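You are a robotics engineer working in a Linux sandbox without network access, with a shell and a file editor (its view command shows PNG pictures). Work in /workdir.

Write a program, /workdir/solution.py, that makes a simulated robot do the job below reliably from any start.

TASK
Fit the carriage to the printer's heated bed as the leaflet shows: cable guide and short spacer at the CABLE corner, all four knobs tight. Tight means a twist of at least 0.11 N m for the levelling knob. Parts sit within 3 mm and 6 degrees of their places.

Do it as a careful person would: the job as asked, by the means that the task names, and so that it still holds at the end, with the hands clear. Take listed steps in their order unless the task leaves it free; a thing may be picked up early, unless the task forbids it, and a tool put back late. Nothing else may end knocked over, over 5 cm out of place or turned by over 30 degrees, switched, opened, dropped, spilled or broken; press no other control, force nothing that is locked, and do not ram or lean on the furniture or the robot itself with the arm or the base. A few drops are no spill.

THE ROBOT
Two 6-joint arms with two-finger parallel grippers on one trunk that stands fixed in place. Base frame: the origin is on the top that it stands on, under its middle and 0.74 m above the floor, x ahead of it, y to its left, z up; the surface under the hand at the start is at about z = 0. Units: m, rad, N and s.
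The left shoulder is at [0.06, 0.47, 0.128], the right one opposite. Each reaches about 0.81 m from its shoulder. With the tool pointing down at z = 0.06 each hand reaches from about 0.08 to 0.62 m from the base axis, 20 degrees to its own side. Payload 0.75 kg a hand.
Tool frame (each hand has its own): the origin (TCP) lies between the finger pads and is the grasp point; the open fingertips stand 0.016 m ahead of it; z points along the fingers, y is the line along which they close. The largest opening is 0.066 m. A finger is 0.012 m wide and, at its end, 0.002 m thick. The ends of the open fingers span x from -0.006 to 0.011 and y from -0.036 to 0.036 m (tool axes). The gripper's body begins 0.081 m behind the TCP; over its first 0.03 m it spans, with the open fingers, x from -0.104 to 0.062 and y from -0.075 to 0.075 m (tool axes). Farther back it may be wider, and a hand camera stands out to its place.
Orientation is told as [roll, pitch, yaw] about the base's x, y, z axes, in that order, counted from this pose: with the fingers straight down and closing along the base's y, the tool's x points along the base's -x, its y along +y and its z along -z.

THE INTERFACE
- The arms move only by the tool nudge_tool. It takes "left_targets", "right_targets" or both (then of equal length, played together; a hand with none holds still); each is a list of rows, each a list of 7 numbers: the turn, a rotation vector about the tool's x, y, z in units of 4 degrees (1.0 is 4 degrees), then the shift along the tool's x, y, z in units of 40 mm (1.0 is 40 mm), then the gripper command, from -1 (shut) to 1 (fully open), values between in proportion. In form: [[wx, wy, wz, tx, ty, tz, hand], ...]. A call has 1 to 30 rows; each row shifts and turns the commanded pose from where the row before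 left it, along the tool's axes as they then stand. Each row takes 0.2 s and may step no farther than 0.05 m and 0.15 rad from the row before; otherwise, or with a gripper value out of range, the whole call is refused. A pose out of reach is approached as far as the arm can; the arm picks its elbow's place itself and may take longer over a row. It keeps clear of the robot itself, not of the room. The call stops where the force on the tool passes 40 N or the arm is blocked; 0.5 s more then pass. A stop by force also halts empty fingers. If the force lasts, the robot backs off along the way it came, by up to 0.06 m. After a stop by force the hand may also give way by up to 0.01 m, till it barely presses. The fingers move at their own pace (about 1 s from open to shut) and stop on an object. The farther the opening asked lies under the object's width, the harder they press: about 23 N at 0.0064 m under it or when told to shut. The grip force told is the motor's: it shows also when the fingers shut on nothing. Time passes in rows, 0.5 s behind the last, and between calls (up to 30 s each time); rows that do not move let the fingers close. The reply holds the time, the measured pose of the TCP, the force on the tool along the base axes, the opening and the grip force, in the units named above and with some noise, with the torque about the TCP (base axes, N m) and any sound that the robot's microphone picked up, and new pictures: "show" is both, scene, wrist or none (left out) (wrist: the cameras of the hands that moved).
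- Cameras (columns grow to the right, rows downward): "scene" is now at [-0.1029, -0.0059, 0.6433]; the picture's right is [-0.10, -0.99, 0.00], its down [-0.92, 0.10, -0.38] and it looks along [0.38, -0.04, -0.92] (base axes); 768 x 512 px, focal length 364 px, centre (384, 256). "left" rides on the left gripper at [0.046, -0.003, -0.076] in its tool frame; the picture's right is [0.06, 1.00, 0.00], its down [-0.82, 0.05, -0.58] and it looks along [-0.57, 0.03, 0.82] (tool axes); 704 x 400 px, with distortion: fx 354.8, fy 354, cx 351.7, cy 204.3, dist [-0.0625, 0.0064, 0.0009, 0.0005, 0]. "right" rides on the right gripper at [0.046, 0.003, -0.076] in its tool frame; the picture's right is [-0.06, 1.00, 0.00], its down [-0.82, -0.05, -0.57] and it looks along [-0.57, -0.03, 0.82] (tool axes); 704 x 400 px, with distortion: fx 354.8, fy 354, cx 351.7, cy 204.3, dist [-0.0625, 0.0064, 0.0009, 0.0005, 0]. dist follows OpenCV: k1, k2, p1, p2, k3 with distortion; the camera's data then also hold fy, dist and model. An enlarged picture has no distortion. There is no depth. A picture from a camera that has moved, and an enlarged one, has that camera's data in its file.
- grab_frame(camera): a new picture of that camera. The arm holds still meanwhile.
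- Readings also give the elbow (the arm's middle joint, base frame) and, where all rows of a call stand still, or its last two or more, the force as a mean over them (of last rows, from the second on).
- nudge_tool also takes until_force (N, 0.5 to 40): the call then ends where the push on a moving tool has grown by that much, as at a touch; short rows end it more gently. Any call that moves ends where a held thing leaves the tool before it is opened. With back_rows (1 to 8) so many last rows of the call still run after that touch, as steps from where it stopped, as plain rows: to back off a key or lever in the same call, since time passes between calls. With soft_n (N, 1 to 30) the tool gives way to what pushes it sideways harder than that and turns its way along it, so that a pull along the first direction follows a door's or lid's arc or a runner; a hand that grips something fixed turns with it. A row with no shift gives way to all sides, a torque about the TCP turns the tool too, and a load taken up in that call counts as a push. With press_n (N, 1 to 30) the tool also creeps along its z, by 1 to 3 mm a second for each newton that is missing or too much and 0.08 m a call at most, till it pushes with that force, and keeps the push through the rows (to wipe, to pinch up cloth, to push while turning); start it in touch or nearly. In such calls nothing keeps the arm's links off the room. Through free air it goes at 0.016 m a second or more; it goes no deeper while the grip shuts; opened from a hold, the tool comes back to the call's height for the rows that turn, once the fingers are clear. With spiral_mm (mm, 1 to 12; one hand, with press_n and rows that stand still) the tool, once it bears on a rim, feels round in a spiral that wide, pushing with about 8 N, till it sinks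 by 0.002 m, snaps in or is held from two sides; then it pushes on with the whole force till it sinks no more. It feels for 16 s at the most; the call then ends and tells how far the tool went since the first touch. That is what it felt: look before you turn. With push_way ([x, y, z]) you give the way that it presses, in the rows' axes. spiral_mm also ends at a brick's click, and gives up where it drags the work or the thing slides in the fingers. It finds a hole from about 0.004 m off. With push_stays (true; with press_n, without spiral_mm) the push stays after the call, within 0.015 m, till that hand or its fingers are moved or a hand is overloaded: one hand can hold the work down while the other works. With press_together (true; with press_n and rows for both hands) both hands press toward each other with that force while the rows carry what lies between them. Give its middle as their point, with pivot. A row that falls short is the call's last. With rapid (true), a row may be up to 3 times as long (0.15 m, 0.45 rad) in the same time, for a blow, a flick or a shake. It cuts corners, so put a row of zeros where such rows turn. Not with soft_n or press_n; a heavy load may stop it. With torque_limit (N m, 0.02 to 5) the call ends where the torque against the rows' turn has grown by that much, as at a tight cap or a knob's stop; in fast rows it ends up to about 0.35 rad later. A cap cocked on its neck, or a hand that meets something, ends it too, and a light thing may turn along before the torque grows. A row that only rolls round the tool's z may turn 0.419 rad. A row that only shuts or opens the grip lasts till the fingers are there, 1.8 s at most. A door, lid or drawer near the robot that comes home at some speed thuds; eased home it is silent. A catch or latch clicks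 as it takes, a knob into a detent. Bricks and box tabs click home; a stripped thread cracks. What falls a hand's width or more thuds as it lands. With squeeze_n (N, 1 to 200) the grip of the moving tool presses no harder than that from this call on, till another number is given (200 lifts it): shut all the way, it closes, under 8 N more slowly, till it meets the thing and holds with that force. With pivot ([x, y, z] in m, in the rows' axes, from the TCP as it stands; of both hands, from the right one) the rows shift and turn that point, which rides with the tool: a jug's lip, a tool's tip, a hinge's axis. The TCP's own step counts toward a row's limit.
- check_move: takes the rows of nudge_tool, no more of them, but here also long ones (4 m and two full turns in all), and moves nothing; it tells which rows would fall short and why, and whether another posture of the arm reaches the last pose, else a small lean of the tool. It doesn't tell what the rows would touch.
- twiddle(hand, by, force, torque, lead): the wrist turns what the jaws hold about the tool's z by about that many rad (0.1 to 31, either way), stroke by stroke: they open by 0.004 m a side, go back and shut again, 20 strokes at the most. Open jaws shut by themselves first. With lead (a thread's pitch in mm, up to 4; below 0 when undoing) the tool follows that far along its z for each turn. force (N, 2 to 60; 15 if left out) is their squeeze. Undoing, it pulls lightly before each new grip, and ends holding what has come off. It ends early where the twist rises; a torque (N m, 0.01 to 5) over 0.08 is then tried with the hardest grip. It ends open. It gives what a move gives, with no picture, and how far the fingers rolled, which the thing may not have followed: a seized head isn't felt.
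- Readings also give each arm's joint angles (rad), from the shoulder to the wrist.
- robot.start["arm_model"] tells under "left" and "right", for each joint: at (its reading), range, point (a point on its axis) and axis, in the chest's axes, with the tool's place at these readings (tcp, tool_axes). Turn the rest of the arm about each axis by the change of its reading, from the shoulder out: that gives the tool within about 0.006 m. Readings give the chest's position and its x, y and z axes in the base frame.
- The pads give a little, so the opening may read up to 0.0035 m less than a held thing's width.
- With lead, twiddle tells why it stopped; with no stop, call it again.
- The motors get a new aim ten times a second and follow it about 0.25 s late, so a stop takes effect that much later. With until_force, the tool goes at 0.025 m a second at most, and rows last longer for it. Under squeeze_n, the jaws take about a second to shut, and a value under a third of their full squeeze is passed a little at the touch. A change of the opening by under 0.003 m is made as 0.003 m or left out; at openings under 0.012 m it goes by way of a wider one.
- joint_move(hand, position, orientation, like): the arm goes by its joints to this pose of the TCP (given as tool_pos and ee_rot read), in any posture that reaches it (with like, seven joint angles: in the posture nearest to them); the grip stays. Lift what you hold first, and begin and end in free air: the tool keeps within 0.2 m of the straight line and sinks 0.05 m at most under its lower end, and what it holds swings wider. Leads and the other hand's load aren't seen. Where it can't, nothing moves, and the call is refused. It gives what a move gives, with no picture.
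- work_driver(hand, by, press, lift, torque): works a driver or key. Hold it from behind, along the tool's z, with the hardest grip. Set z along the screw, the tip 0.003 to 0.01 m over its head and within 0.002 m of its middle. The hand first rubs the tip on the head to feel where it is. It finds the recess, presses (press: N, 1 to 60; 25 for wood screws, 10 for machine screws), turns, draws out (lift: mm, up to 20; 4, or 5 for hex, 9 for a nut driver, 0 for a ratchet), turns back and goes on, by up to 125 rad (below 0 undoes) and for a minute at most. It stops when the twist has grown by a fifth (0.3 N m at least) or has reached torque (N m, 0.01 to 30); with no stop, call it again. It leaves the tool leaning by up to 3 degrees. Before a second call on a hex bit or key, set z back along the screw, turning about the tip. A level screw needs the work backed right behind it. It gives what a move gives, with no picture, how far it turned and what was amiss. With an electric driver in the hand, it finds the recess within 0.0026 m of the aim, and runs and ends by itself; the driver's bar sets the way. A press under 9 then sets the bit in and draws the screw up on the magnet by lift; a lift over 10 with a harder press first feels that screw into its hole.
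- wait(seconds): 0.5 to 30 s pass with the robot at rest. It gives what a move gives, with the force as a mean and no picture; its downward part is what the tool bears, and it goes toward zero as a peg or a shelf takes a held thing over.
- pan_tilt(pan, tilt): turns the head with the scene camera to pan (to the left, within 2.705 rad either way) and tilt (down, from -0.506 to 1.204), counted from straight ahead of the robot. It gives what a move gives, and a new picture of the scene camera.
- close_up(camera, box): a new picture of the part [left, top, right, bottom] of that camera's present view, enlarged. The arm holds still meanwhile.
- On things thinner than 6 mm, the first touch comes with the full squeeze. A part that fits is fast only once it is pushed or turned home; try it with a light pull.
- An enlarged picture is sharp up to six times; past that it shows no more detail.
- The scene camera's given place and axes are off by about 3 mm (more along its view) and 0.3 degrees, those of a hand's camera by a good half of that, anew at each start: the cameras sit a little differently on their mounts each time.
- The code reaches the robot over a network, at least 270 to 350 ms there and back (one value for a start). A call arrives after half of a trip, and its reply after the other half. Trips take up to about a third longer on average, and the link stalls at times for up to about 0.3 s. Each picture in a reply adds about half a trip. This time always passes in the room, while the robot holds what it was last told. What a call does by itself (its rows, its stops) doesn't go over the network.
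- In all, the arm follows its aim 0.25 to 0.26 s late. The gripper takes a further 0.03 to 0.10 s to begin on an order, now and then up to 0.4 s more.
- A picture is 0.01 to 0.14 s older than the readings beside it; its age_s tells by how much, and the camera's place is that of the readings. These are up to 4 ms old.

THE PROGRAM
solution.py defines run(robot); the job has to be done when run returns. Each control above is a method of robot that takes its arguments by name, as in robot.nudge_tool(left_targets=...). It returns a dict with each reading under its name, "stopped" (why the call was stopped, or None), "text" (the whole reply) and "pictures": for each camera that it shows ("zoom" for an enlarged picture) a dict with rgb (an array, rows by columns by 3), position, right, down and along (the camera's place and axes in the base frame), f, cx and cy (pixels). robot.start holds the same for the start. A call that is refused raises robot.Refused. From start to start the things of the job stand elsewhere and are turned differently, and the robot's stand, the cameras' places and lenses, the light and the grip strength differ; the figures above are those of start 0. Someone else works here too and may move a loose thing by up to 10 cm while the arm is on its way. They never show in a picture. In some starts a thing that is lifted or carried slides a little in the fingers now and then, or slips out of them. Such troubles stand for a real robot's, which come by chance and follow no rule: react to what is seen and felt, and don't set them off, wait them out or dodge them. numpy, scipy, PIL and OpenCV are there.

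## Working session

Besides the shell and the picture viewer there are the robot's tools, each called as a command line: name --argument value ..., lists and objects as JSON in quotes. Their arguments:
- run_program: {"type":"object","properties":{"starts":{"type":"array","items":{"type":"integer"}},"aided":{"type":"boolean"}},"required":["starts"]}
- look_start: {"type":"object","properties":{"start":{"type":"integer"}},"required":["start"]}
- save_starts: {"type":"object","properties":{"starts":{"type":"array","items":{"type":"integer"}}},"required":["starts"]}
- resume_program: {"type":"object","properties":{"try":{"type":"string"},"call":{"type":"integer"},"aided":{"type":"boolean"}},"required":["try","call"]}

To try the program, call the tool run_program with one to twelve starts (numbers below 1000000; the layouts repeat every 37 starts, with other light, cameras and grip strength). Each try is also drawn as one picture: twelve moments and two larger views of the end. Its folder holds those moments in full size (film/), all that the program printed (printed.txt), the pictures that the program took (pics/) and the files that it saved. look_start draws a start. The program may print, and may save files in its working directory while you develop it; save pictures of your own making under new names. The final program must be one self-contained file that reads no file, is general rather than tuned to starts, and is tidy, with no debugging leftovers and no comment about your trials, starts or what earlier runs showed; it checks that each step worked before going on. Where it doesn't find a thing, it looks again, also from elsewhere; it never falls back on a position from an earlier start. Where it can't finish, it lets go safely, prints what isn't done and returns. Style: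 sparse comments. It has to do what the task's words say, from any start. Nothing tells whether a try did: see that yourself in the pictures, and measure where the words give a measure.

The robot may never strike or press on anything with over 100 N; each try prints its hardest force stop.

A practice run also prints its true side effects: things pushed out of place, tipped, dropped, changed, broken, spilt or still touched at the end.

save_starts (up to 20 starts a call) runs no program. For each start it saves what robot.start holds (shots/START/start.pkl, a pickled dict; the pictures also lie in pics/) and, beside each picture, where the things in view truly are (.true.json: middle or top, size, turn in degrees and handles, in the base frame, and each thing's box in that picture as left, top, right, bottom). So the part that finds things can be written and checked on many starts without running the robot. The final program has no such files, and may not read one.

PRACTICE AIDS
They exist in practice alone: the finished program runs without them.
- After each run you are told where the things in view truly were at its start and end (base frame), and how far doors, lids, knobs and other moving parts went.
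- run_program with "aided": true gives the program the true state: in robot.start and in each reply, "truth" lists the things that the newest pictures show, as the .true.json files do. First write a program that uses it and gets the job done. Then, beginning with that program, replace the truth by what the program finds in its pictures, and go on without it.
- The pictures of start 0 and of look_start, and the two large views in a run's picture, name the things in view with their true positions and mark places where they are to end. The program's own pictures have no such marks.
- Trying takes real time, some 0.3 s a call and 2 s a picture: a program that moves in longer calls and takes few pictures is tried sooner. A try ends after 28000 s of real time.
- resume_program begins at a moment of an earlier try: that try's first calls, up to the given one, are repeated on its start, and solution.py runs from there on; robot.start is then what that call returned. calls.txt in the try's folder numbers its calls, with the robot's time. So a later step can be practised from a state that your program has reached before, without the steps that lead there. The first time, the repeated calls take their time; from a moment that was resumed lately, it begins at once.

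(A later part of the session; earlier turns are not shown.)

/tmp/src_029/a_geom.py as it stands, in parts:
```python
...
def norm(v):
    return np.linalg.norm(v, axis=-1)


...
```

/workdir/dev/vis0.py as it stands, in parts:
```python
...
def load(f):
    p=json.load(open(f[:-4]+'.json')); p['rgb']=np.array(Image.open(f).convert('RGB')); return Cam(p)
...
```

```bash
cd /workdir && grep -n "TIGHT" src/*.py && sed -n '/def snug/,/^def /p' src/g_job.py && uptime && nproc
```

```text
src/g_job.py:11:TIGHT = 0.21  # N m as read; the wrist's own friction takes up to 0.06 of it
src/g_job.py:547:            if np.mean(twists[-3:]) > TIGHT or len(twists) > 13 and np.mean(twists[-6:]) > TIGHT - 0.03:
    def snug(self, arm, last):
        """Turns the gripped knob on in small steps; True once it keeps taking the full twist."""
        twists = [0, 0]
        while (last - arm.aim[5]) * arm.clockwise > 0.05 and (len(twists) < 5 or max(twists[-2:]) > 0.08):
            arm.roll(arm.aim[5] + 0.05 * arm.clockwise, rests=3)
            twists.append(arm.twist())
            note(f"    snug q6 {arm.q[5] * arm.clockwise:.3f} lead {(arm.aim - arm.q)[5] * arm.clockwise * 1e3:.0f} twist {twists[-1]:.3f} idle 0 F {arm.force}", 1)  #D
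            if np.mean(twists[-3:]) > TIGHT or len(twists) > 13 and np.mean(twists[-6:]) > TIGHT - 0.03:
                return True
        return False

    def turn_knob(self, arm, T, held, first, last):
        """Turns the knob between the open fingers stroke by stroke; False if it strays from them before it is tight."""
        for _ in range(int(1.4 * RUN_DOWN / abs(last - first)) + 1):
            arm.roll(first, rests=3)
            T = self.spot(arm, KNOB, T, 0.003)
            miss = at(inv(arm.tool()) @ T, KNOB.grip) - at(held, KNOB.grip)
            note(f"    stroke miss {miss * 1e3} turned {self.turned:.1f}", 1)  #D
            if not -0.002 < miss[0] < 0.004 or abs(miss[1]) > 0.004:
                return False
            if not -0.0025 < miss[2] < 0.003:
                arm.slide(arm.tool()[:3, 2] * miss[2], 0.002)
            arm.grip(0)
            if arm.width < KNOB.width - 0.005:
                raise Trouble("the knob is not in the fingers")
            arm.play([arm.aim] * 3)
            tight = not arm.roll(last, 0.2, torque_limit=0.09) and self.snug(arm, last)
            self.turned += abs(arm.q[5] - first)
            note(f"    rolled to {arm.q[5] * arm.clockwise:.2f} turned {self.turned:.1f} twist {arm.twist():.3f} w {arm.width} F {arm.force}", 1)  #D
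            arm.grip(KNOB.width + 0.012)
            if tight:
                return True
        return False

    def tighten(self, arm):
        seat = self.fitted[-1][1]
        held, T = pose(EZ * TIP - DOWN @ KNOB.grip, DOWN), levelled(self.bed @ seat)
        postures = (arm.solve(T @ yaw @ inv(held)) for yaw in seats(KNOB, (0, 0, 0)))
        q = next((q for q in postures if q is not None), None)
        first, last = (0, 0) if q is None else arm.stroke(q)
        if abs(last - first) < 0.7:
            raise Trouble("there is no room to turn the knob")
        T = T @ pose(axes=turn(EZ * (heading(arm.tool(np.r_[q[:5], first]) @ held) - heading(T))))
        note(f"tighten {arm.side} stroke {first:.1f} {last:.1f}", 1)  #D
        tight = False
        for _ in range(5):
            T = self.embrace(arm, KNOB, self.inspect(arm, KNOB, T, held, 0.008), held)
            tight, before = self.turn_knob(arm, T, held, first, last), tight
            arm.shift(EZ * 0.04, 0.004)
            arm.sync()
            if tight and (before or self.turned > 0.87 * RUN_DOWN):
                arm.grip(FULL_OPENING)
                self.fitted[-1], self.slack = (KNOB, above(seat, KNOB_SEAT - seat[2, 3])), False
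                return
        raise Trouble("the knob does not get tight")

    # ---- the whole

    def survey(self):
        """Empties the hands and looks afresh at where things are."""
        for arm in self.arms:
            if not arm.kind and not arm.opening:
                arm.grip(min(arm.width + 0.012, FULL_OPENING))
            arm.sync()
        self.overview()
        rough = seek_bed(self.scene)
        if self.bed is None:
            self.gains = self.gains * white_balance(self.scene, rough)
            self.overview()
        self.room.leaflet = seek_leaflet(self.scene, rough)
        self.find_bed(rough)
        self.take_stock()
        for arm in self.arms:
            if arm.kind:
                kind, seat = arm.kind, self.rest(arm, arm, None)
                if seat is None:
                    self.put_back(arm)
                else:
                    self.set_down(arm, self.bed @ tipped(kind, arm.held, seat))
                    self.loose.insert(0, (kind, self.bed @ seat))

    def advance(self):
        """Takes the next step."""
        for arm in self.arms[::-1]:
            if not arm.calibrated:
                return self.calibrate(arm)
        kind, place = STEPS[len(self.fitted) - self.slack]
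        taker = min(self.arms, key=lambda arm: self.distance(arm, place))
        if kind is KNOB and self.distance(taker, place) > FULL_REACH:
            self.draw_near(taker, place)
        elif self.slack:
            self.tighten(taker)
        else:
            self.fit(taker, kind, place)

    def work(self):
        unsure = self.bed is None
        while self.mishaps < 12 and self.undone():
            try:
                if unsure:
                    self.survey()
                self.advance()
                self.mishaps, unsure = 0, False
                save_state(self, f"{len(self.fitted)} {self.slack}")  #D
            except (Trouble, ValueError, cv2.error, self.robot.Refused) as trouble:
                note(f"TROUBLE {trouble}" + ("" if isinstance(trouble, Trouble) else traceback.format_exc()[-600:]), 1)  #D
                print(f"[{DEV['t']:.0f}]", end=" ")  #D
                print(f"Looking again: {trouble}.")
                self.mishaps, unsure = self.mishaps + 1, True

    def undone(self):
        return ["tighten the last knob fitted"] * self.slack + [f"fit a {kind.name}" for kind, _ in STEPS[len(self.fitted):]]

    def withdraw(self):
        for arm in self.arms:
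            try:
                if arm.kind:
                    self.put_back(arm)
                arm.grip(max(arm.opening, min(arm.width + 0.012, FULL_OPENING)))
                arm.park()
            except (Trouble, self.robot.Refused) as trouble:
                print(f"The {arm.side} hand is not parked: {trouble}.")


def run(robot):
 11:23:55 up 21:01,  0 users,  load average: 0.76, 0.43, 0.21
2
```

```bash
cd /workdir && sed -i 's/^TIGHT = 0.21 /TIGHT = 0.24 /; s/np.mean(twists\[-6:\]) > TIGHT - 0.03/np.mean(twists[-6:]) > TIGHT - 0.05/' src/g_job.py && python3 dev/build.py final && python3 dev/lint.py; wc -l solution.py; grep -n "TIGHT\|truth\|DEV\|note(\|#D\|open(\|pickle" solution.py; tail -20 solution.py; ls -d */; for d in $(ls -d tries/* | tail -45); do echo $d $(stat -c %y $d | cut -c12-19) $(wc -l < $d/calls.txt 2>/dev/null); done 2>/dev/null | tail -45
```

```text
1672 lines
undefined []
unused []
attrs never read set()
lines 1672 longest 139 over 130: 11
1672 solution.py
1043:TIGHT = 0.24  # N m as read; the wrist's own friction takes up to 0.06 of it
1557:            if np.mean(twists[-3:]) > TIGHT or len(twists) > 13 and np.mean(twists[-6:]) > TIGHT - 0.05:

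    def undone(self):
        return ["tighten the last knob fitted"] * self.slack + [f"fit a {kind.name}" for kind, _ in STEPS[len(self.fitted):]]

    def withdraw(self):
        for arm in self.arms:
            try:
                if arm.kind:
                    self.put_back(arm)
                arm.grip(max(arm.opening, min(arm.width + 0.012, FULL_OPENING)))
                arm.park()
            except (Trouble, self.robot.Refused) as trouble:
                print(f"The {arm.side} hand is not parked: {trouble}.")


def run(robot):
    job = Job(robot)
    job.work()
    job.withdraw()
    print("Not done: " + ", ".join(job.undone()) + "." if job.undone() else "The carriage is fitted and all four knobs are tight.")
ckpt/
ckpt_024/
ckpt_025/
dev/
pics/
runs/
shots/
src/
start0/
```

```bash
cd /workdir && ls -ld --time-style=+%H:%M runs/* | awk '{print $6,$7}' | tail -40 | column -c 200; sed -n 1,40p solution.py; grep -n "#" solution.py | head -60
```

```text
"""Fits the cable guide, the spacers, the carriage and the levelling knobs to a printer's heated bed."""
from contextlib import suppress
from itertools import groupby
from operator import itemgetter

import cv2
import numpy as np
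from scipy.optimize import least_squares
from scipy.spatial.transform import Rotation

cv2.setNumThreads(1)
MM = 0.001
EX, EY, EZ = np.eye(3)
DOWN = np.diag([-1.0, 1.0, -1.0])


class Trouble(Exception):
    """A step could not be done."""


# ---------------------------------------------------------------- poses

def turn(vector):
    return Rotation.from_rotvec(vector).as_matrix()


def turn_of(matrix):
    return Rotation.from_matrix(matrix).as_rotvec()


def pose(place=(0, 0, 0), axes=None):
    T = np.eye(4)
    T[:3, 3] = place
    if axes is not None:
        T[:3, :3] = axes
    return T


def inv(T):
    return pose(-T[:3, 3] @ T[:3, :3], T[:3, :3].T)
21:# ---------------------------------------------------------------- poses
93:# ---------------------------------------------------------------- shapes (given in mm, origin under the bore)
162:# ---------------------------------------------------------------- pictures
248:# ---------------------------------------------------------------- fitting shapes to pictures
250:PLAY = [0.0005, 0.0005, 0.003]  # of the carriage on its screws, in x, y and yaw
371:# ---------------------------------------------------------------- the things of the job
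403:CORNERS = [(-1, 1), (1, 1), (1, -1), (-1, -1)]  # in the bed's axes, the CABLE corner first
505:# ---------------------------------------------------------------- the fingers in a hand's camera
507:TIP = 0.016  # how far the fingertips stand ahead of the TCP
539:# ---------------------------------------------------------------- the arms
543:CARRY = 0.09  # height of the TCP on the way
545:SLACK = np.radians([1.5, 1, 1.2, 4, 2.5, 4])  # how far the joints' readings may be off
546:SAG = np.array([0, -18, -12, 0, 8, 0]) * MM  # how far the aim must lead each joint against the arm's weight
547:DRAG = np.array([2, 20, 8, 4, 6, 3]) * MM  # and against its friction
548:FIRM = 21  # N; a push that stands out from the joints' friction
847:# ---------------------------------------------------------------- finding things
1034:# ---------------------------------------------------------------- the job
1039:LEEWAY = {GUIDE: 0.0035, SHORT: 0.012, LONG: 0.012, CARRIAGE: 0.0035, KNOB: 0.0025}  # how far above its place a part may be let go
1042:RUN_DOWN = 38  # rad from the tip of a screw to the seat
1043:TIGHT = 0.24  # N m as read; the wrist's own friction takes up to 0.06 of it
1045:LOOKOUTS = [(0.22, 0.25, 0), (0.22, 0.2, 1.6), (0.25, 0.05, 0), (0.3, 0.42, -1.2), (0.2, 0.2, 2.8)]  # x, y and yaw inward
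1121:        self.fitted = []  # kind and pose in the bed's axes
1122:        self.loose = []  # kind and pose in the base frame
1123:        self.missed = []  # the same for each attempt at taking a part that failed
1124:        self.astray = None  # the seat at which the last part was let go but not seen
1126:        self.slack = False  # whether the last knob is still to be tightened
1127:        self.turned = 0  # and how far it has been turned
1140:    # ---- finding things
1232:    # ---- looking closely
1279:        height = (0.0002,) * (arm.kind is KNOB and not afresh)  # a knob hides too much to judge the height by
1348:    # ---- choosing how to hold things
1395:    # ---- moving things
1549:    # ---- tightening
1603:    # ---- the wholebash: column: command not found
```

run_program --starts '[400,401,402,403,404,405,406,407,408,409]'

```text
start 400: the program ran to its end; ended at 1502 s after 764 calls; force stops 0; side effects: none; picture: runs/035_start400/film.png
truly, at the start (base frame, m): heated bed middle [0.212, 0.013, 0.019], turned -84.0 degrees; cable guide middle [0.328, 0.346, 0.018], turned -40.0 degrees; short spacer middle [0.218, 0.357, 0.015], turned 15.0 degrees; long spacer middle [0.288, 0.278, 0.017], turned -148.0 degrees; long spacer middle [0.265, 0.216, 0.017], turned -2.0 degrees; long spacer middle [0.262, 0.182, 0.017], turned -2.0 degrees; bed carriage middle [0.201, -0.259, 0.018], turned 68.0 degrees; levelling knob middle [0.06, 0.274, 0.007], turned -127.0 degrees; levelling knob middle [0.177, 0.262, 0.015], turned -93.0 degrees; levelling knob middle [0.16, 0.17, 0.015], turned 86.0 degrees; levelling knob middle [0.315, 0.19, 0.015], turned -179.0 degrees; model kit box middle [0.52, -0.43, 0.035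], turned -96.0 degrees; spacer board middle [0.242, 0.259, 0.006], turned -93.0 degrees; carriage board middle [0.222, -0.231, 0.004], turned -90.0 degrees
truly, at the end (base frame, m): heated bed middle [0.205, 0.013, 0.019], turned -85.0 degrees; long spacer middle [0.285, -0.056, 0.013], turned 86.0 degrees; bed carriage middle [0.205, 0.013, 0.032], turned 95.0 degrees; levelling knob middle [0.286, -0.056, 0.033], turned -91.0 degrees; levelling knob middle [0.123, 0.081, 0.033], turned -119.0 degrees; levelling knob middle [0.136, -0.069, 0.033], turned -29.0 degrees; levelling knob middle [0.273, 0.094, 0.033], turned 31.0 degrees; spacer board middle [0.242, 0.259, 0.006], turned -93.0 degrees; model kit box middle [0.52, -0.43, 0.035], turned -96.0 degrees; carriage board middle [0.222, -0.231, 0.004], turned -90.0 degrees
The carriage is fitted and all four knobs are tight.

start 401: the program ran to its end; ended at 1590 s after 811 calls; force stops 0; side effects: none; picture: runs/035_start401/film.png
truly, at the start (base frame, m): heated bed middle [0.286, -0.04, 0.019], turned 4.0 degrees; cable guide middle [0.318, 0.287, 0.018], turned 80.0 degrees; short spacer middle [0.271, 0.296, 0.015], turned -87.0 degrees; long spacer middle [0.289, 0.238, 0.017], turned 39.0 degrees; long spacer middle [0.285, 0.204, 0.017], turned -119.0 degrees; long spacer middle [0.281, 0.14, 0.017], turned -87.0 degrees; bed carriage middle [0.268, -0.324, 0.018], turned 63.0 degrees; levelling knob middle [0.015, 0.213, 0.007], turned -23.0 degrees; levelling knob middle [0.204, 0.256, 0.015], turned 98.0 degrees; levelling knob middle [0.193, 0.153, 0.015], turned 117.0 degrees; levelling knob middle [0.339, 0.155, 0.015], turned -130.0 degrees; leaflet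 middle [0.529, -0.049, 0.133], turned -95.0 degrees; spacer board middle [0.276, 0.221, 0.006], turned -87.0 degrees; carriage board middle [0.279, -0.274, 0.004], turned -84.0 degrees
truly, at the end (base frame, m): heated bed middle [0.275, -0.041, 0.019], turned 2.0 degrees; cable guide middle [0.196, 0.046, 0.01], turned 3.0 degrees; short spacer middle [0.198, 0.031, 0.015], turned -132.0 degrees; long spacer middle [0.203, -0.119, 0.013], turned -11.0 degrees; long spacer middle [0.353, -0.113, 0.013], turned -36.0 degrees; bed carriage middle [0.275, -0.041, 0.032], turned -178.0 degrees; levelling knob middle [0.347, 0.037, 0.033], turned -92.0 degrees; levelling knob middle [0.203, -0.119, 0.033], turned 142.0 degrees; levelling knob middle [0.197, 0.031, 0.033], turned 81.0 degrees; levelling knob middle [0.353, -0.113, 0.033], turned -23.0 degrees; carriage board middle [0.278, -0.274, 0.004], turned -84.0 degrees; spacer board middle [0.276, 0.221, 0.006], turned -87.0 degrees; model kit box middle [0.57, -0.48, 0.035], turned -96.0 degrees
The carriage is fitted and all four knobs are tight.

start 402: the program ran to its end; ended at 1564 s after 783 calls; force stops 0; side effects: none; picture: runs/035_start402/film.png
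truly, at the start (base frame, m): heated bed middle [0.207, -0.088, 0.019], turned -89.0 degrees; cable guide middle [0.293, 0.235, 0.018], turned -90.0 degrees; short spacer middle [0.238, 0.27, 0.015], turned -4.0 degrees; long spacer middle [0.251, 0.171, 0.017], turned 143.0 degrees; long spacer middle [0.195, 0.13, 0.017], turned 11.0 degrees; long spacer middle [0.2, 0.036, 0.008], turned -176.0 degrees; bed carriage middle [0.235, -0.325, 0.018], turned -168.0 degrees; levelling knob middle [0.165, 0.24, 0.015], turned -90.0 degrees; levelling knob middle [0.084, 0.172, 0.007], turned -175.0 degrees; levelling knob middle [0.07, 0.103, 0.007], turned 111.0 degrees; levelling knob middle [0.292, 0.12, 0.015], turned -90.0 degrees; spacer board middle [0.23, 0.165, 0.006], turned -90.0 degrees; leaflet middle [0.48, -0.163, 0.133], turned -89.0 degrees; carriage board middle [0.257, -0.324, 0.004], turned -88.0 degrees
truly, at the end (base frame, m): heated bed middle [0.2, -0.09, 0.019], turned -90.0 degrees; cable guide middle [0.29, -0.015, 0.01], turned -90.0 degrees; long spacer middle [0.275, -0.164, 0.013], turned 55.0 degrees; bed carriage middle [0.199, -0.09, 0.032], turned 90.0 degrees; levelling knob middle [0.124, -0.016, 0.033], turned -117.0 degrees; levelling knob middle [0.275, -0.165, 0.033], turned 165.0 degrees; levelling knob middle [0.125, -0.166, 0.033], turned 82.0 degrees; levelling knob middle [0.274, -0.015, 0.033], turned 140.0 degrees; carriage board middle [0.257, -0.324, 0.004], turned -88.0 degrees; model kit box middle [0.52, -0.53, 0.035], turned -96.0 degrees; spacer board middle [0.23, 0.165, 0.006], turned -90.0 degrees; leaflet middle [0.48, -0.163, 0.133], turned -89.0 degrees
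The carriage is fitted and all four knobs are tight.

start 403: the program ran to its end; ended at 1628 s after 806 calls; force stops 0; side effects: none; picture: runs/035_start403/film.png
truly, at the start (base frame, m): heated bed middle [0.201, 0.02, 0.019], turned -92.0 degrees; cable guide middle [0.335, 0.33, 0.018], turned -123.0 degrees; short spacer middle [0.224, 0.362, 0.015], turned -27.0 degrees; long spacer middle [0.264, 0.264, 0.017], turned -26.0 degrees; long spacer middle [0.249, 0.229, 0.017], turned -95.0 degrees; long spacer middle [0.23, 0.152, 0.017], turned -155.0 degrees; bed carriage middle [0.21, -0.277, 0.018], turned -19.0 degrees; levelling knob middle [-0.012, 0.186, 0.007], turned 86.0 degrees; levelling knob middle [0.186, 0.263, 0.015], turned -95.0 degrees; levelling knob middle [0.068, 0.212, 0.007], turned 106.0 degrees; levelling knob middle [0.318, 0.216, 0.015], turned -155.0 degrees; model kit box middle [0.52, -0.43, 0.035], turned -96.0 degrees; spacer board middle [0.251, 0.258, 0.006], turned -95.0 degrees; carriage board middle [0.246, -0.255, 0.004], turned -94.0 degrees; leaflet middle [0.5, 0.025, 0.133], turned -87.0 degrees
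truly, at the end (base frame, m): heated bed middle [0.192, 0.02, 0.019], turned -93.0 degrees; long spacer middle [0.262, -0.059, 0.013], turned -14.0 degrees; bed carriage middle [0.191, 0.02, 0.032], turned -93.0 degrees; levelling knob middle [0.263, -0.059, 0.033], turned 123.0 degrees; levelling knob middle [0.121, 0.099, 0.033], turned -120.0 degrees; levelling knob middle [0.113, -0.051, 0.033], turned 153.0 degrees; levelling knob middle [0.27, 0.091, 0.033], turned 73.0 degrees; spacer board middle [0.252, 0.26, 0.006], turned -94.0 degrees; carriage board middle [0.246, -0.255, 0.004], turned -94.0 degrees; model kit box middle [0.52, -0.43, 0.035], turned -96.0 degrees
Looking again: the long spacer is not where it was seen.
The carriage is fitted and all four knobs are tight.

start 404: the program ran to its end; ended at 1651 s after 775 calls; force stops 0; side effects: none; picture: runs/035_start404/film.png
truly, at the start (base frame, m): heated bed middle [0.216, 0.018, 0.019], turned -90.0 degrees; cable guide middle [0.294, 0.335, 0.018], turned -90.0 degrees; short spacer middle [0.236, 0.311, 0.015], turned -98.0 degrees; long spacer middle [0.235, 0.277, 0.017], turned -118.0 degrees; long spacer middle [0.211, 0.213, 0.017], turned 173.0 degrees; long spacer middle [0.241, 0.146, 0.009], turned 167.0 degrees; bed carriage middle [0.203, -0.272, 0.018], turned 119.0 degrees; levelling knob middle [0.035, 0.245, 0.007], turned -72.0 degrees; levelling knob middle [0.165, 0.265, 0.015], turned -90.0 degrees; levelling knob middle [0.034, 0.179, 0.007], turned 81.0 degrees; levelling knob middle [0.312, 0.245, 0.015], turned -139.0 degrees; leaflet middle [0.455, 0.025, 0.133], turned -91.0 degrees; carriage board middle [0.2, -0.253, 0.004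], turned -103.0 degrees; spacer board middle [0.23, 0.265, 0.006], turned -90.0 degrees
truly, at the end (base frame, m): heated bed middle [0.206, 0.017, 0.019], turned -90.0 degrees; cable guide middle [0.298, 0.091, 0.01], turned -91.0 degrees; long spacer middle [0.28, -0.059, 0.013], turned -142.0 degrees; bed carriage middle [0.206, 0.018, 0.032], turned 90.0 degrees; levelling knob middle [0.132, 0.093, 0.033], turned -76.0 degrees; levelling knob middle [0.282, 0.092, 0.033], turned 133.0 degrees; levelling knob middle [0.281, -0.058, 0.033], turned 108.0 degrees; levelling knob middle [0.131, -0.057, 0.033], turned -151.0 degrees; spacer board middle [0.227, 0.263, 0.006], turned -90.0 degrees; carriage board middle [0.2, -0.253, 0.004], turned -103.0 degrees; model kit box middle [0.52, -0.43, 0.035], turned -96.0 degrees
The carriage is fitted and all four knobs are tight.

start 405: the program ran to its end; ended at 1533 s after 761 calls; force stops 0; side effects: none; picture: runs/035_start405/film.png
truly, at the start (base frame, m): heated bed middle [0.215, 0.001, 0.019], turned 91.0 degrees; cable guide middle [0.321, 0.35, 0.016], turned -176.0 degrees; short spacer middle [0.259, 0.323, 0.015], turned 2.0 degrees; long spacer middle [0.263, 0.255, 0.017], turned -21.0 degrees; long spacer middle [0.24, 0.213, 0.017], turned -123.0 degrees; long spacer middle [0.275, 0.172, 0.017], turned -125.0 degrees; bed carriage middle [0.206, -0.278, 0.018], turned -12.0 degrees; levelling knob middle [0.165, 0.34, 0.015], turned -90.0 degrees; levelling knob middle [0.147, 0.284, 0.015], turned -90.0 degrees; levelling knob middle [0.091, 0.208, 0.007], turned 76.0 degrees; levelling knob middle [0.309, 0.234, 0.015], turned -5.0 degrees; leaflet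 middle [0.502, 0.023, 0.133], turned -94.0 degrees; spacer board middle [0.23, 0.265, 0.006], turned -90.0 degrees; carriage board middle [0.243, -0.246, 0.004], turned -105.0 degrees
truly, at the end (base frame, m): heated bed middle [0.208, -0.001, 0.019], turned 91.0 degrees; cable guide middle [0.118, -0.077, 0.01], turned 90.0 degrees; short spacer middle [0.134, -0.078, 0.015], turned 17.0 degrees; long spacer middle [0.285, -0.075, 0.013], turned -119.0 degrees; long spacer middle [0.282, 0.075, 0.013], turned 156.0 degrees; bed carriage middle [0.207, -0.002, 0.032], turned -89.0 degrees; levelling knob middle [0.284, -0.075, 0.033], turned -58.0 degrees; levelling knob middle [0.131, 0.072, 0.033], turned -129.0 degrees; levelling knob middle [0.281, 0.075, 0.033], turned -23.0 degrees; levelling knob middle [0.134, -0.078, 0.033], turned -160.0 degrees; spacer board middle [0.227, 0.261, 0.006], turned -90.0 degrees; carriage board middle [0.243, -0.246, 0.004], turned -105.0 degrees; model kit box middle [0.52, -0.43, 0.035], turned -96.0 degrees
The carriage is fitted and all four knobs are tight.

start 406: the program ran to its end; ended at 1684 s after 829 calls; force stops 0; side effects: none; picture: runs/035_start406/film.png
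truly, at the start (base frame, m): heated bed middle [0.262, -0.041, 0.019], turned -95.0 degrees; cable guide middle [0.352, 0.283, 0.018], turned -94.0 degrees; short spacer middle [0.389, 0.333, 0.007], turned -90.0 degrees; long spacer middle [0.285, 0.24, 0.017], turned -94.0 degrees; long spacer middle [0.282, 0.188, 0.017], turned -94.0 degrees; long spacer middle [0.287, 0.129, 0.017], turned -105.0 degrees; bed carriage middle [0.259, -0.343, 0.018], turned -55.0 degrees; levelling knob middle [0.237, 0.293, 0.015], turned -102.0 degrees; levelling knob middle [0.19, 0.237, 0.015], turned 9.0 degrees; levelling knob middle [0.182, 0.149, 0.015], turned 35.0 degrees; levelling knob middle [0.357, 0.196, 0.015], turned -176.0 degrees; leaflet middle [0.548, -0.089, 0.133], turned -93.0 degrees; carriage board middle [0.253, -0.295, 0.004], turned -112.0 degrees; spacer board middle [0.284, 0.217, 0.006], turned -94.0 degrees
truly, at the end (base frame, m): heated bed middle [0.253, -0.041, 0.019], turned -96.0 degrees; cable guide middle [0.352, 0.024, 0.01], turned -96.0 degrees; bed carriage middle [0.253, -0.04, 0.032], turned -97.0 degrees; levelling knob middle [0.187, 0.042, 0.033], turned -167.0 degrees; levelling knob middle [0.319, -0.124, 0.033], turned -22.0 degrees; levelling knob middle [0.17, -0.107, 0.033], turned -55.0 degrees; levelling knob middle [0.336, 0.025, 0.033], turned 26.0 degrees; carriage board middle [0.253, -0.295, 0.004], turned -112.0 degrees; spacer board middle [0.284, 0.218, 0.006], turned -94.0 degrees; model kit box middle [0.57, -0.48, 0.035], turned -96.0 degrees
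The carriage is fitted and all four knobs are tight.

start 407: the program ran to its end; ended at 1616 s after 767 calls; force stops 1, the hardest at 40 N; side effects: none; picture: runs/035_start407/film.png
truly, at the start (base frame, m): heated bed middle [0.213, 0.011, 0.019], turned -85.0 degrees; cable guide middle [0.324, 0.37, 0.015], turned 154.0 degrees; short spacer middle [0.227, 0.368, 0.015], turned 112.0 degrees; long spacer middle [0.234, 0.304, 0.017], turned -79.0 degrees; long spacer middle [0.243, 0.215, 0.017], turned -1.0 degrees; long spacer middle [0.22, 0.185, 0.017], turned -92.0 degrees; bed carriage middle [0.225, -0.272, 0.018], turned 85.0 degrees; levelling knob middle [0.161, 0.343, 0.015], turned -92.0 degrees; levelling knob middle [0.118, 0.269, 0.013], turned 28.0 degrees; levelling knob middle [0.167, 0.17, 0.015], turned 112.0 degrees; levelling knob middle [0.301, 0.21, 0.015], turned 15.0 degrees; model kit box middle [0.52, -0.43, 0.035], turned -96.0 degrees; spacer board middle [0.223, 0.266, 0.006], turned -92.0 degrees; carriage board middle [0.235, -0.231, 0.004], turned -87.0 degrees; leaflet middle [0.485, -0.055, 0.133], turned -99.0 degrees
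truly, at the end (base frame, m): heated bed middle [0.205, 0.005, 0.019], turned -86.0 degrees; cable guide middle [0.289, 0.088, 0.01], turned -85.0 degrees; bed carriage middle [0.204, 0.006, 0.032], turned 94.0 degrees; levelling knob middle [0.124, 0.075, 0.033], turned -163.0 degrees; levelling knob middle [0.285, -0.064, 0.033], turned -49.0 degrees; levelling knob middle [0.274, 0.086, 0.033], turned -17.0 degrees; levelling knob middle [0.135, -0.075, 0.033], turned -124.0 degrees; spacer board middle [0.223, 0.266, 0.006], turned -92.0 degrees; model kit box middle [0.52, -0.43, 0.035], turned -96.0 degrees; carriage board middle [0.235, -0.231, 0.004], turned -87.0 degrees
The carriage is fitted and all four knobs are tight.

start 408: the program ran to its end; ended at 1668 s after 818 calls; force stops 0; side effects: none; picture: runs/035_start408/film.png
truly, at the start (base frame, m): heated bed middle [0.305, 0.029, 0.019], turned -85.0 degrees; cable guide middle [0.378, 0.375, 0.014], turned 75.0 degrees; short spacer middle [0.277, 0.366, 0.015], turned -90.0 degrees; long spacer middle [0.277, 0.314, 0.017], turned -90.0 degrees; long spacer middle [0.259, 0.279, 0.017], turned 6.0 degrees; long spacer middle [0.277, 0.21, 0.017], turned -90.0 degrees; bed carriage middle [0.235, -0.251, 0.018], turned -113.0 degrees; levelling knob middle [0.064, 0.321, 0.007], turned 134.0 degrees; levelling knob middle [0.206, 0.326, 0.015], turned 83.0 degrees; levelling knob middle [0.114, 0.227, 0.007], turned -72.0 degrees; levelling knob middle [0.337, 0.286, 0.015], turned 71.0 degrees; leaflet middle [0.538, 0.003, 0.133], turned -90.0 degrees; spacer board middle [0.277, 0.291, 0.006], turned -90.0 degrees; carriage board middle [0.281, -0.229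, 0.004], turned -85.0 degrees
truly, at the end (base frame, m): heated bed middle [0.295, 0.025, 0.019], turned -89.0 degrees; long spacer middle [0.371, -0.048, 0.013], turned 54.0 degrees; bed carriage middle [0.294, 0.026, 0.032], turned -89.0 degrees; levelling knob middle [0.371, -0.048, 0.033], turned -24.0 degrees; levelling knob middle [0.218, 0.099, 0.033], turned 21.0 degrees; levelling knob middle [0.221, -0.051, 0.033], turned -162.0 degrees; levelling knob middle [0.368, 0.102, 0.033], turned -80.0 degrees; spacer board middle [0.277, 0.291, 0.006], turned -90.0 degrees; carriage board middle [0.281, -0.229, 0.004], turned -85.0 degrees; model kit box middle [0.57, -0.43, 0.035], turned -96.0 degrees
The carriage is fitted and all four knobs are tight.

start 409: the program ran to its end; ended at 1737 s after 848 calls; force stops 0; side effects: none; picture: runs/035_start409/film.png
truly, at the start (base frame, m): heated bed middle [0.244, -0.032, 0.019], turned -91.0 degrees; cable guide middle [0.293, 0.285, 0.018], turned -90.0 degrees; short spacer middle [0.192, 0.289, 0.015], turned 121.0 degrees; long spacer middle [0.23, 0.238, 0.017], turned -90.0 degrees; long spacer middle [0.203, 0.191, 0.017], turned -180.0 degrees; long spacer middle [0.231, 0.151, 0.017], turned 22.0 degrees; bed carriage middle [0.228, -0.269, 0.018], turned -103.0 degrees; levelling knob middle [0.047, 0.199, 0.007], turned 163.0 degrees; levelling knob middle [0.151, 0.229, 0.015], turned 145.0 degrees; levelling knob middle [0.164, 0.129, 0.015], turned -111.0 degrees; levelling knob middle [0.31, 0.202, 0.015], turned 36.0 degrees; leaflet middle [0.496, -0.073, 0.133], turned -96.0 degrees; spacer board middle [0.23, 0.215, 0.006], turned -90.0 degrees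; carriage board middle [0.228, -0.269, 0.004], turned -103.0 degrees
truly, at the end (base frame, m): heated bed middle [0.234, -0.029, 0.019], turned -91.0 degrees; cable guide middle [0.326, 0.043, 0.01], turned -92.0 degrees; long spacer middle [0.306, -0.106, 0.013], turned -134.0 degrees; bed carriage middle [0.234, -0.028, 0.032], turned -91.0 degrees; levelling knob middle [0.307, -0.106, 0.033], turned 8.0 degrees; levelling knob middle [0.16, 0.048, 0.033], turned 115.0 degrees; levelling knob middle [0.157, -0.102, 0.033], turned 175.0 degrees; levelling knob middle [0.31, 0.044, 0.033], turned -114.0 degrees; carriage board middle [0.228, -0.269, 0.004], turned -103.0 degrees; model kit box middle [0.52, -0.48, 0.035], turned -96.0 degrees; spacer board middle [0.23, 0.216, 0.006], turned -90.0 degrees
Looking again: the short spacer is not where it was seen.
The carriage is fitted and all four knobs are tight.
```

```bash
cd /workdir && ls runs/035_start400 runs/035_start400/film && ls runs/035_start400/pics | tail -8 && ls runs/035_start400/pics | wc -l && tail -15 runs/035_start400/calls.txt | cut -c1-200; grep -n -i "stop\|force" runs/035_start407/calls.txt | head -10 | cut -c1-250
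```

```text
runs/035_start400:
calls.txt
film
film.png
pics
printed.txt
solution.py

runs/035_start400/film:
00_0s.png
01_42s.png
02_99s.png
03_140s.png
04_220s.png
05_345s.png
06_532s.png
07_693s.png
08_854s.png
09_1000s.png
10_1241s.png
11_1502s.png
796_zoom.json
796_zoom.png
802_zoom.json
802_zoom.png
809_zoom.json
809_zoom.png
815_zoom.json
815_zoom.png
338
750 1471.9 s nudge_tool
751 1475.9 s nudge_tool
752 1476.3 s close_up
753 1477.7 s nudge_tool
754 1479.2 s nudge_tool
755 1481.0 s nudge_tool
756 1482.7 s nudge_tool
757 1484.3 s nudge_tool
758 1486.0 s nudge_tool
759 1487.5 s nudge_tool
760 1489.2 s nudge_tool
761 1492.0 s nudge_tool
762 1493.0 s joint_move
763 1495.0 s nudge_tool
764 1501.5 s nudge_tool
```

View /workdir/runs/035_start400/film.png

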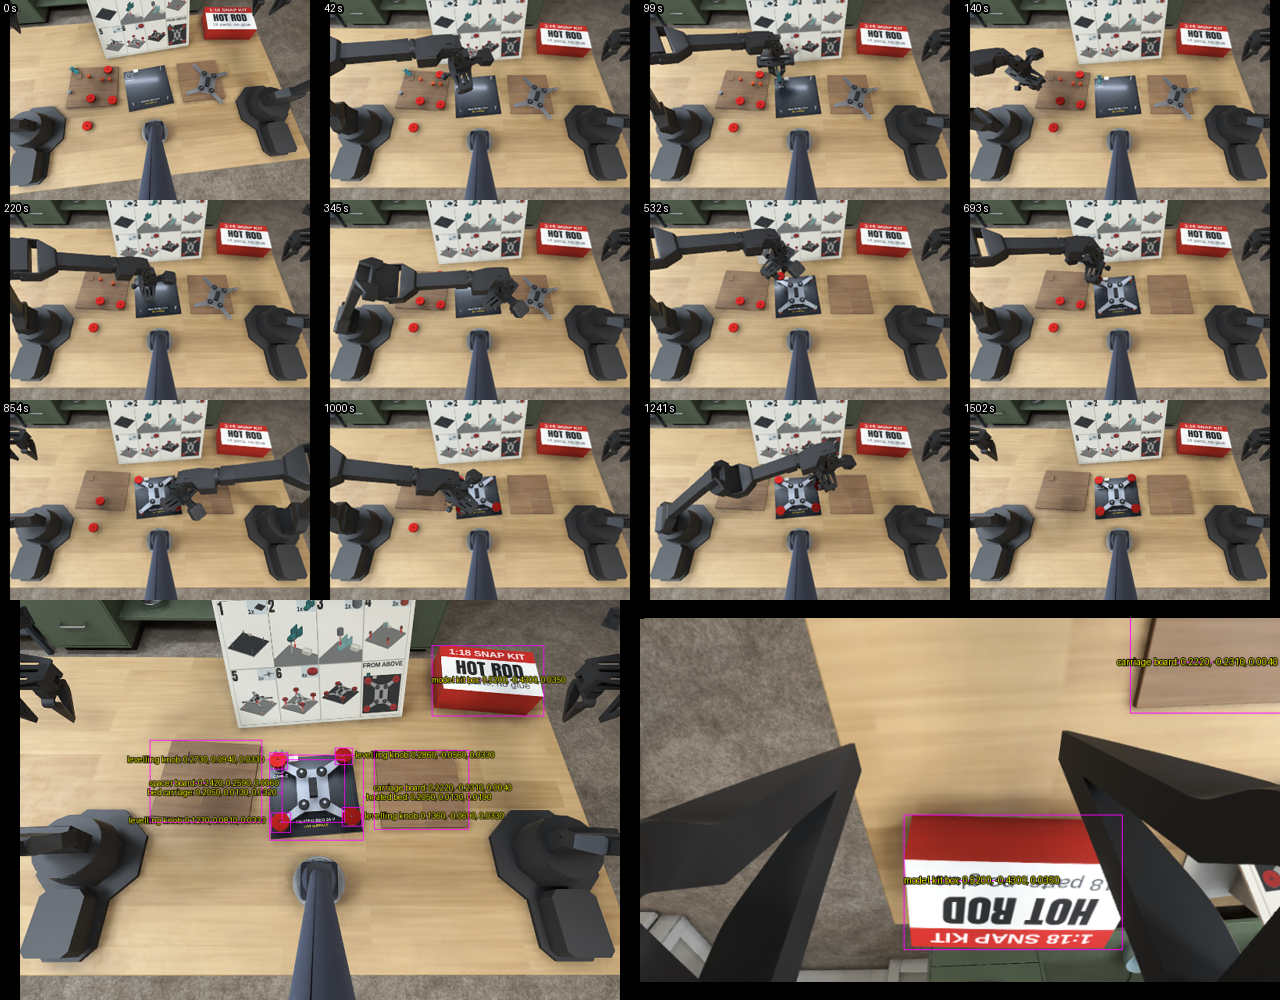

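```bash
cd /workdir && cat > /tmp/chk.py <<'EOF'
import glob, json, numpy as np, cv2
from PIL import Image, ImageDraw
ends = {400:((0.205,0.013),-85),403:((0.192,0.02),-93),408:((0.295,0.025),-89)}
rows=[]
for s,(c,yaw) in ends.items():
    a=np.radians(yaw); R=np.array([[np.cos(a),-np.sin(a)],[np.sin(a),np.cos(a)]])
    corner=np.r_[np.array(c)+R@np.array([-0.075,0.083]),0.012]
    out=[]
    for j in sorted(glob.glob(f'runs/035_start{s}/pics/*.json')):
        try: d=json.load(open(j))
        except Exception: continue
        if 'position' not in d: continue
        p=np.array(d['position']); v=corner-p
        z=v@np.array(d['along'])
        if z<=0.03 or np.linalg.norm(v)>0.3: continue
        f=d.get('f',d.get('fx')); u=f*(v@np.array(d['right']))/z+d['cx']; w=f*(v@np.array(d['down']))/z+d['cy']
        im=Image.open(j[:-5]+'.png').convert('RGB')
        if 0<u<im.width and 0<w<im.height:
            A=np.asarray(im).astype(int)
            teal=((A[...,1]-A[...,0]>30)&(A[...,2]-A[...,0]>30)).sum()/ (f/z)**2
            out.append((j,teal,u,w,f/z))
    print(s,len(out),[(o[0].split('/')[-1][:3],round(o[1]*1e6)) for o in out])
    # last view before the carriage, and the last two with the guide in sight
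    good=[o for o in out if o[1]*1e6>40]
    pick=[good[len(good)//4],good[len(good)//2],good[-2],good[-1]] if len(good)>3 else out[-4:]
    tiles=[]
    for j,t,u,w,sc in pick:
        im=Image.open(j[:-5]+'.png').convert('RGB'); r=0.05*sc
        t=im.crop((int(u-r),int(w-r),int(u+r),int(w+r))).resize((320,320),Image.LANCZOS)
        ImageDraw.Draw(t).text((4,4),f"{s} {j.split('/')[-1]}",fill=(255,255,0)); tiles.append(np.asarray(t))
    e=Image.open(sorted(glob.glob(f'runs/035_start{s}/film/*.png'))[-1]).convert('RGB')
    A=np.asarray(e).astype(int)
    cy,cx=(int(e.height*0.48),int(e.width*0.49)) if s!=408 else (int(e.height*0.38),int(e.width*0.48))
    r=int(e.width*0.13)
    tiles.append(np.asarray(e.crop((cx-r,cy-r,cx+r,cy+r)).resize((320,320),Image.LANCZOS)))
    rows.append(np.hstack(tiles))
Image.fromarray(np.vstack(rows)).save('/tmp/guide_chk.png')
EOF
python3 /tmp/chk.py
```

```text
400 54 [('015', 34), ('016', 33), ('019', 0), ('022', 0), ('027', 0), ('028', 0), ('031', 247), ('060', 1205), ('062', 1192), ('081', 738), ('082', 719), ('104', 761), ('111', 249), ('112', 293), ('127', 502), ('128', 466), ('182', 0), ('188', 0), ('205', 30), ('266', 37), ('273', 0), ('293', 41), ('313', 562), ('314', 508), ('318', 0), ('319', 0), ('322', 0), ('323', 0), ('334', 99), ('335', 101), ('339', 359), ('355', 277), ('358', 152), ('359', 491), ('366', 409), ('367', 300), ('370', 170), ('375', 163), ('381', 73), ('388', 46), ('395', 47), ('402', 65), ('408', 80), ('415', 64), ('421', 82), ('428', 69), ('434', 76), ('579', 0), ('584', 18), ('587', 10), ('599', 0), ('734', 0), ('744', 33), ('751', 116)]
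403 58 [('015', 178), ('017', 174), ('019', 0), ('023', 0), ('028', 2), ('029', 1), ('032', 368), ('060', 1012), ('061', 1032), ('080', 683), ('081', 695), ('102', 373), ('106', 185), ('107', 518), ('126', 478), ('128', 226), ('182', 15), ('186', 0), ('190', 0), ('210', 56), ('233', 8), ('242', 0), ('263', 139), ('336', 283), ('337', 280), ('340', 301), ('341', 340), ('348', 0), ('349', 0), ('359', 49), ('360', 47), ('364', 0), ('379', 156), ('383', 96), ('384', 362), ('391', 220), ('392', 223), ('395', 119), ('399', 122), ('406', 66), ('412', 39), ('420', 36), ('427', 39), ('434', 44), ('440', 46), ('446', 50), ('453', 46), ('459', 45), ('495', 0), ('500', 0), ('503', 0), ('511', 22), ('637', 0), ('645', 0), ('652', 0), ('781', 0), ('785', 32), ('793', 0)]
408 62 [('016', 5801), ('017', 8187), ('020', 3164), ('023', 5183), ('028', 28), ('030', 26), ('033', 197), ('060', 1777), ('061', 1944), ('068', 1438), ('069', 1563), ('088', 911), ('089', 901), ('111', 348), ('114', 204), ('115', 945), ('129', 731), ('130', 583), ('178', 2526), ('183', 2219), ('200', 2763), ('269', 0), ('274', 7), ('287', 106), ('307', 2759), ('308', 2622), ('312', 3396), ('313', 4735), ('316', 4822), ('317', 4947), ('320', 5184), ('321', 6554), ('329', 2647), ('330', 4416), ('341', 4519), ('342', 4991), ('361', 210), ('366', 300), ('367', 746), ('374', 620), ('375', 413), ('378', 145), ('383', 114), ('388', 83), ('393', 158), ('398', 128), ('404', 92), ('410', 81), ('418', 70), ('425', 80), ('431', 74), ('438', 81), ('444', 78), ('451', 75), ('457', 76), ('603', 0), ('607', 0), ('614', 16), ('707', 0), ('733', 2894), ('738', 3512), ('746', 1954)]
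```

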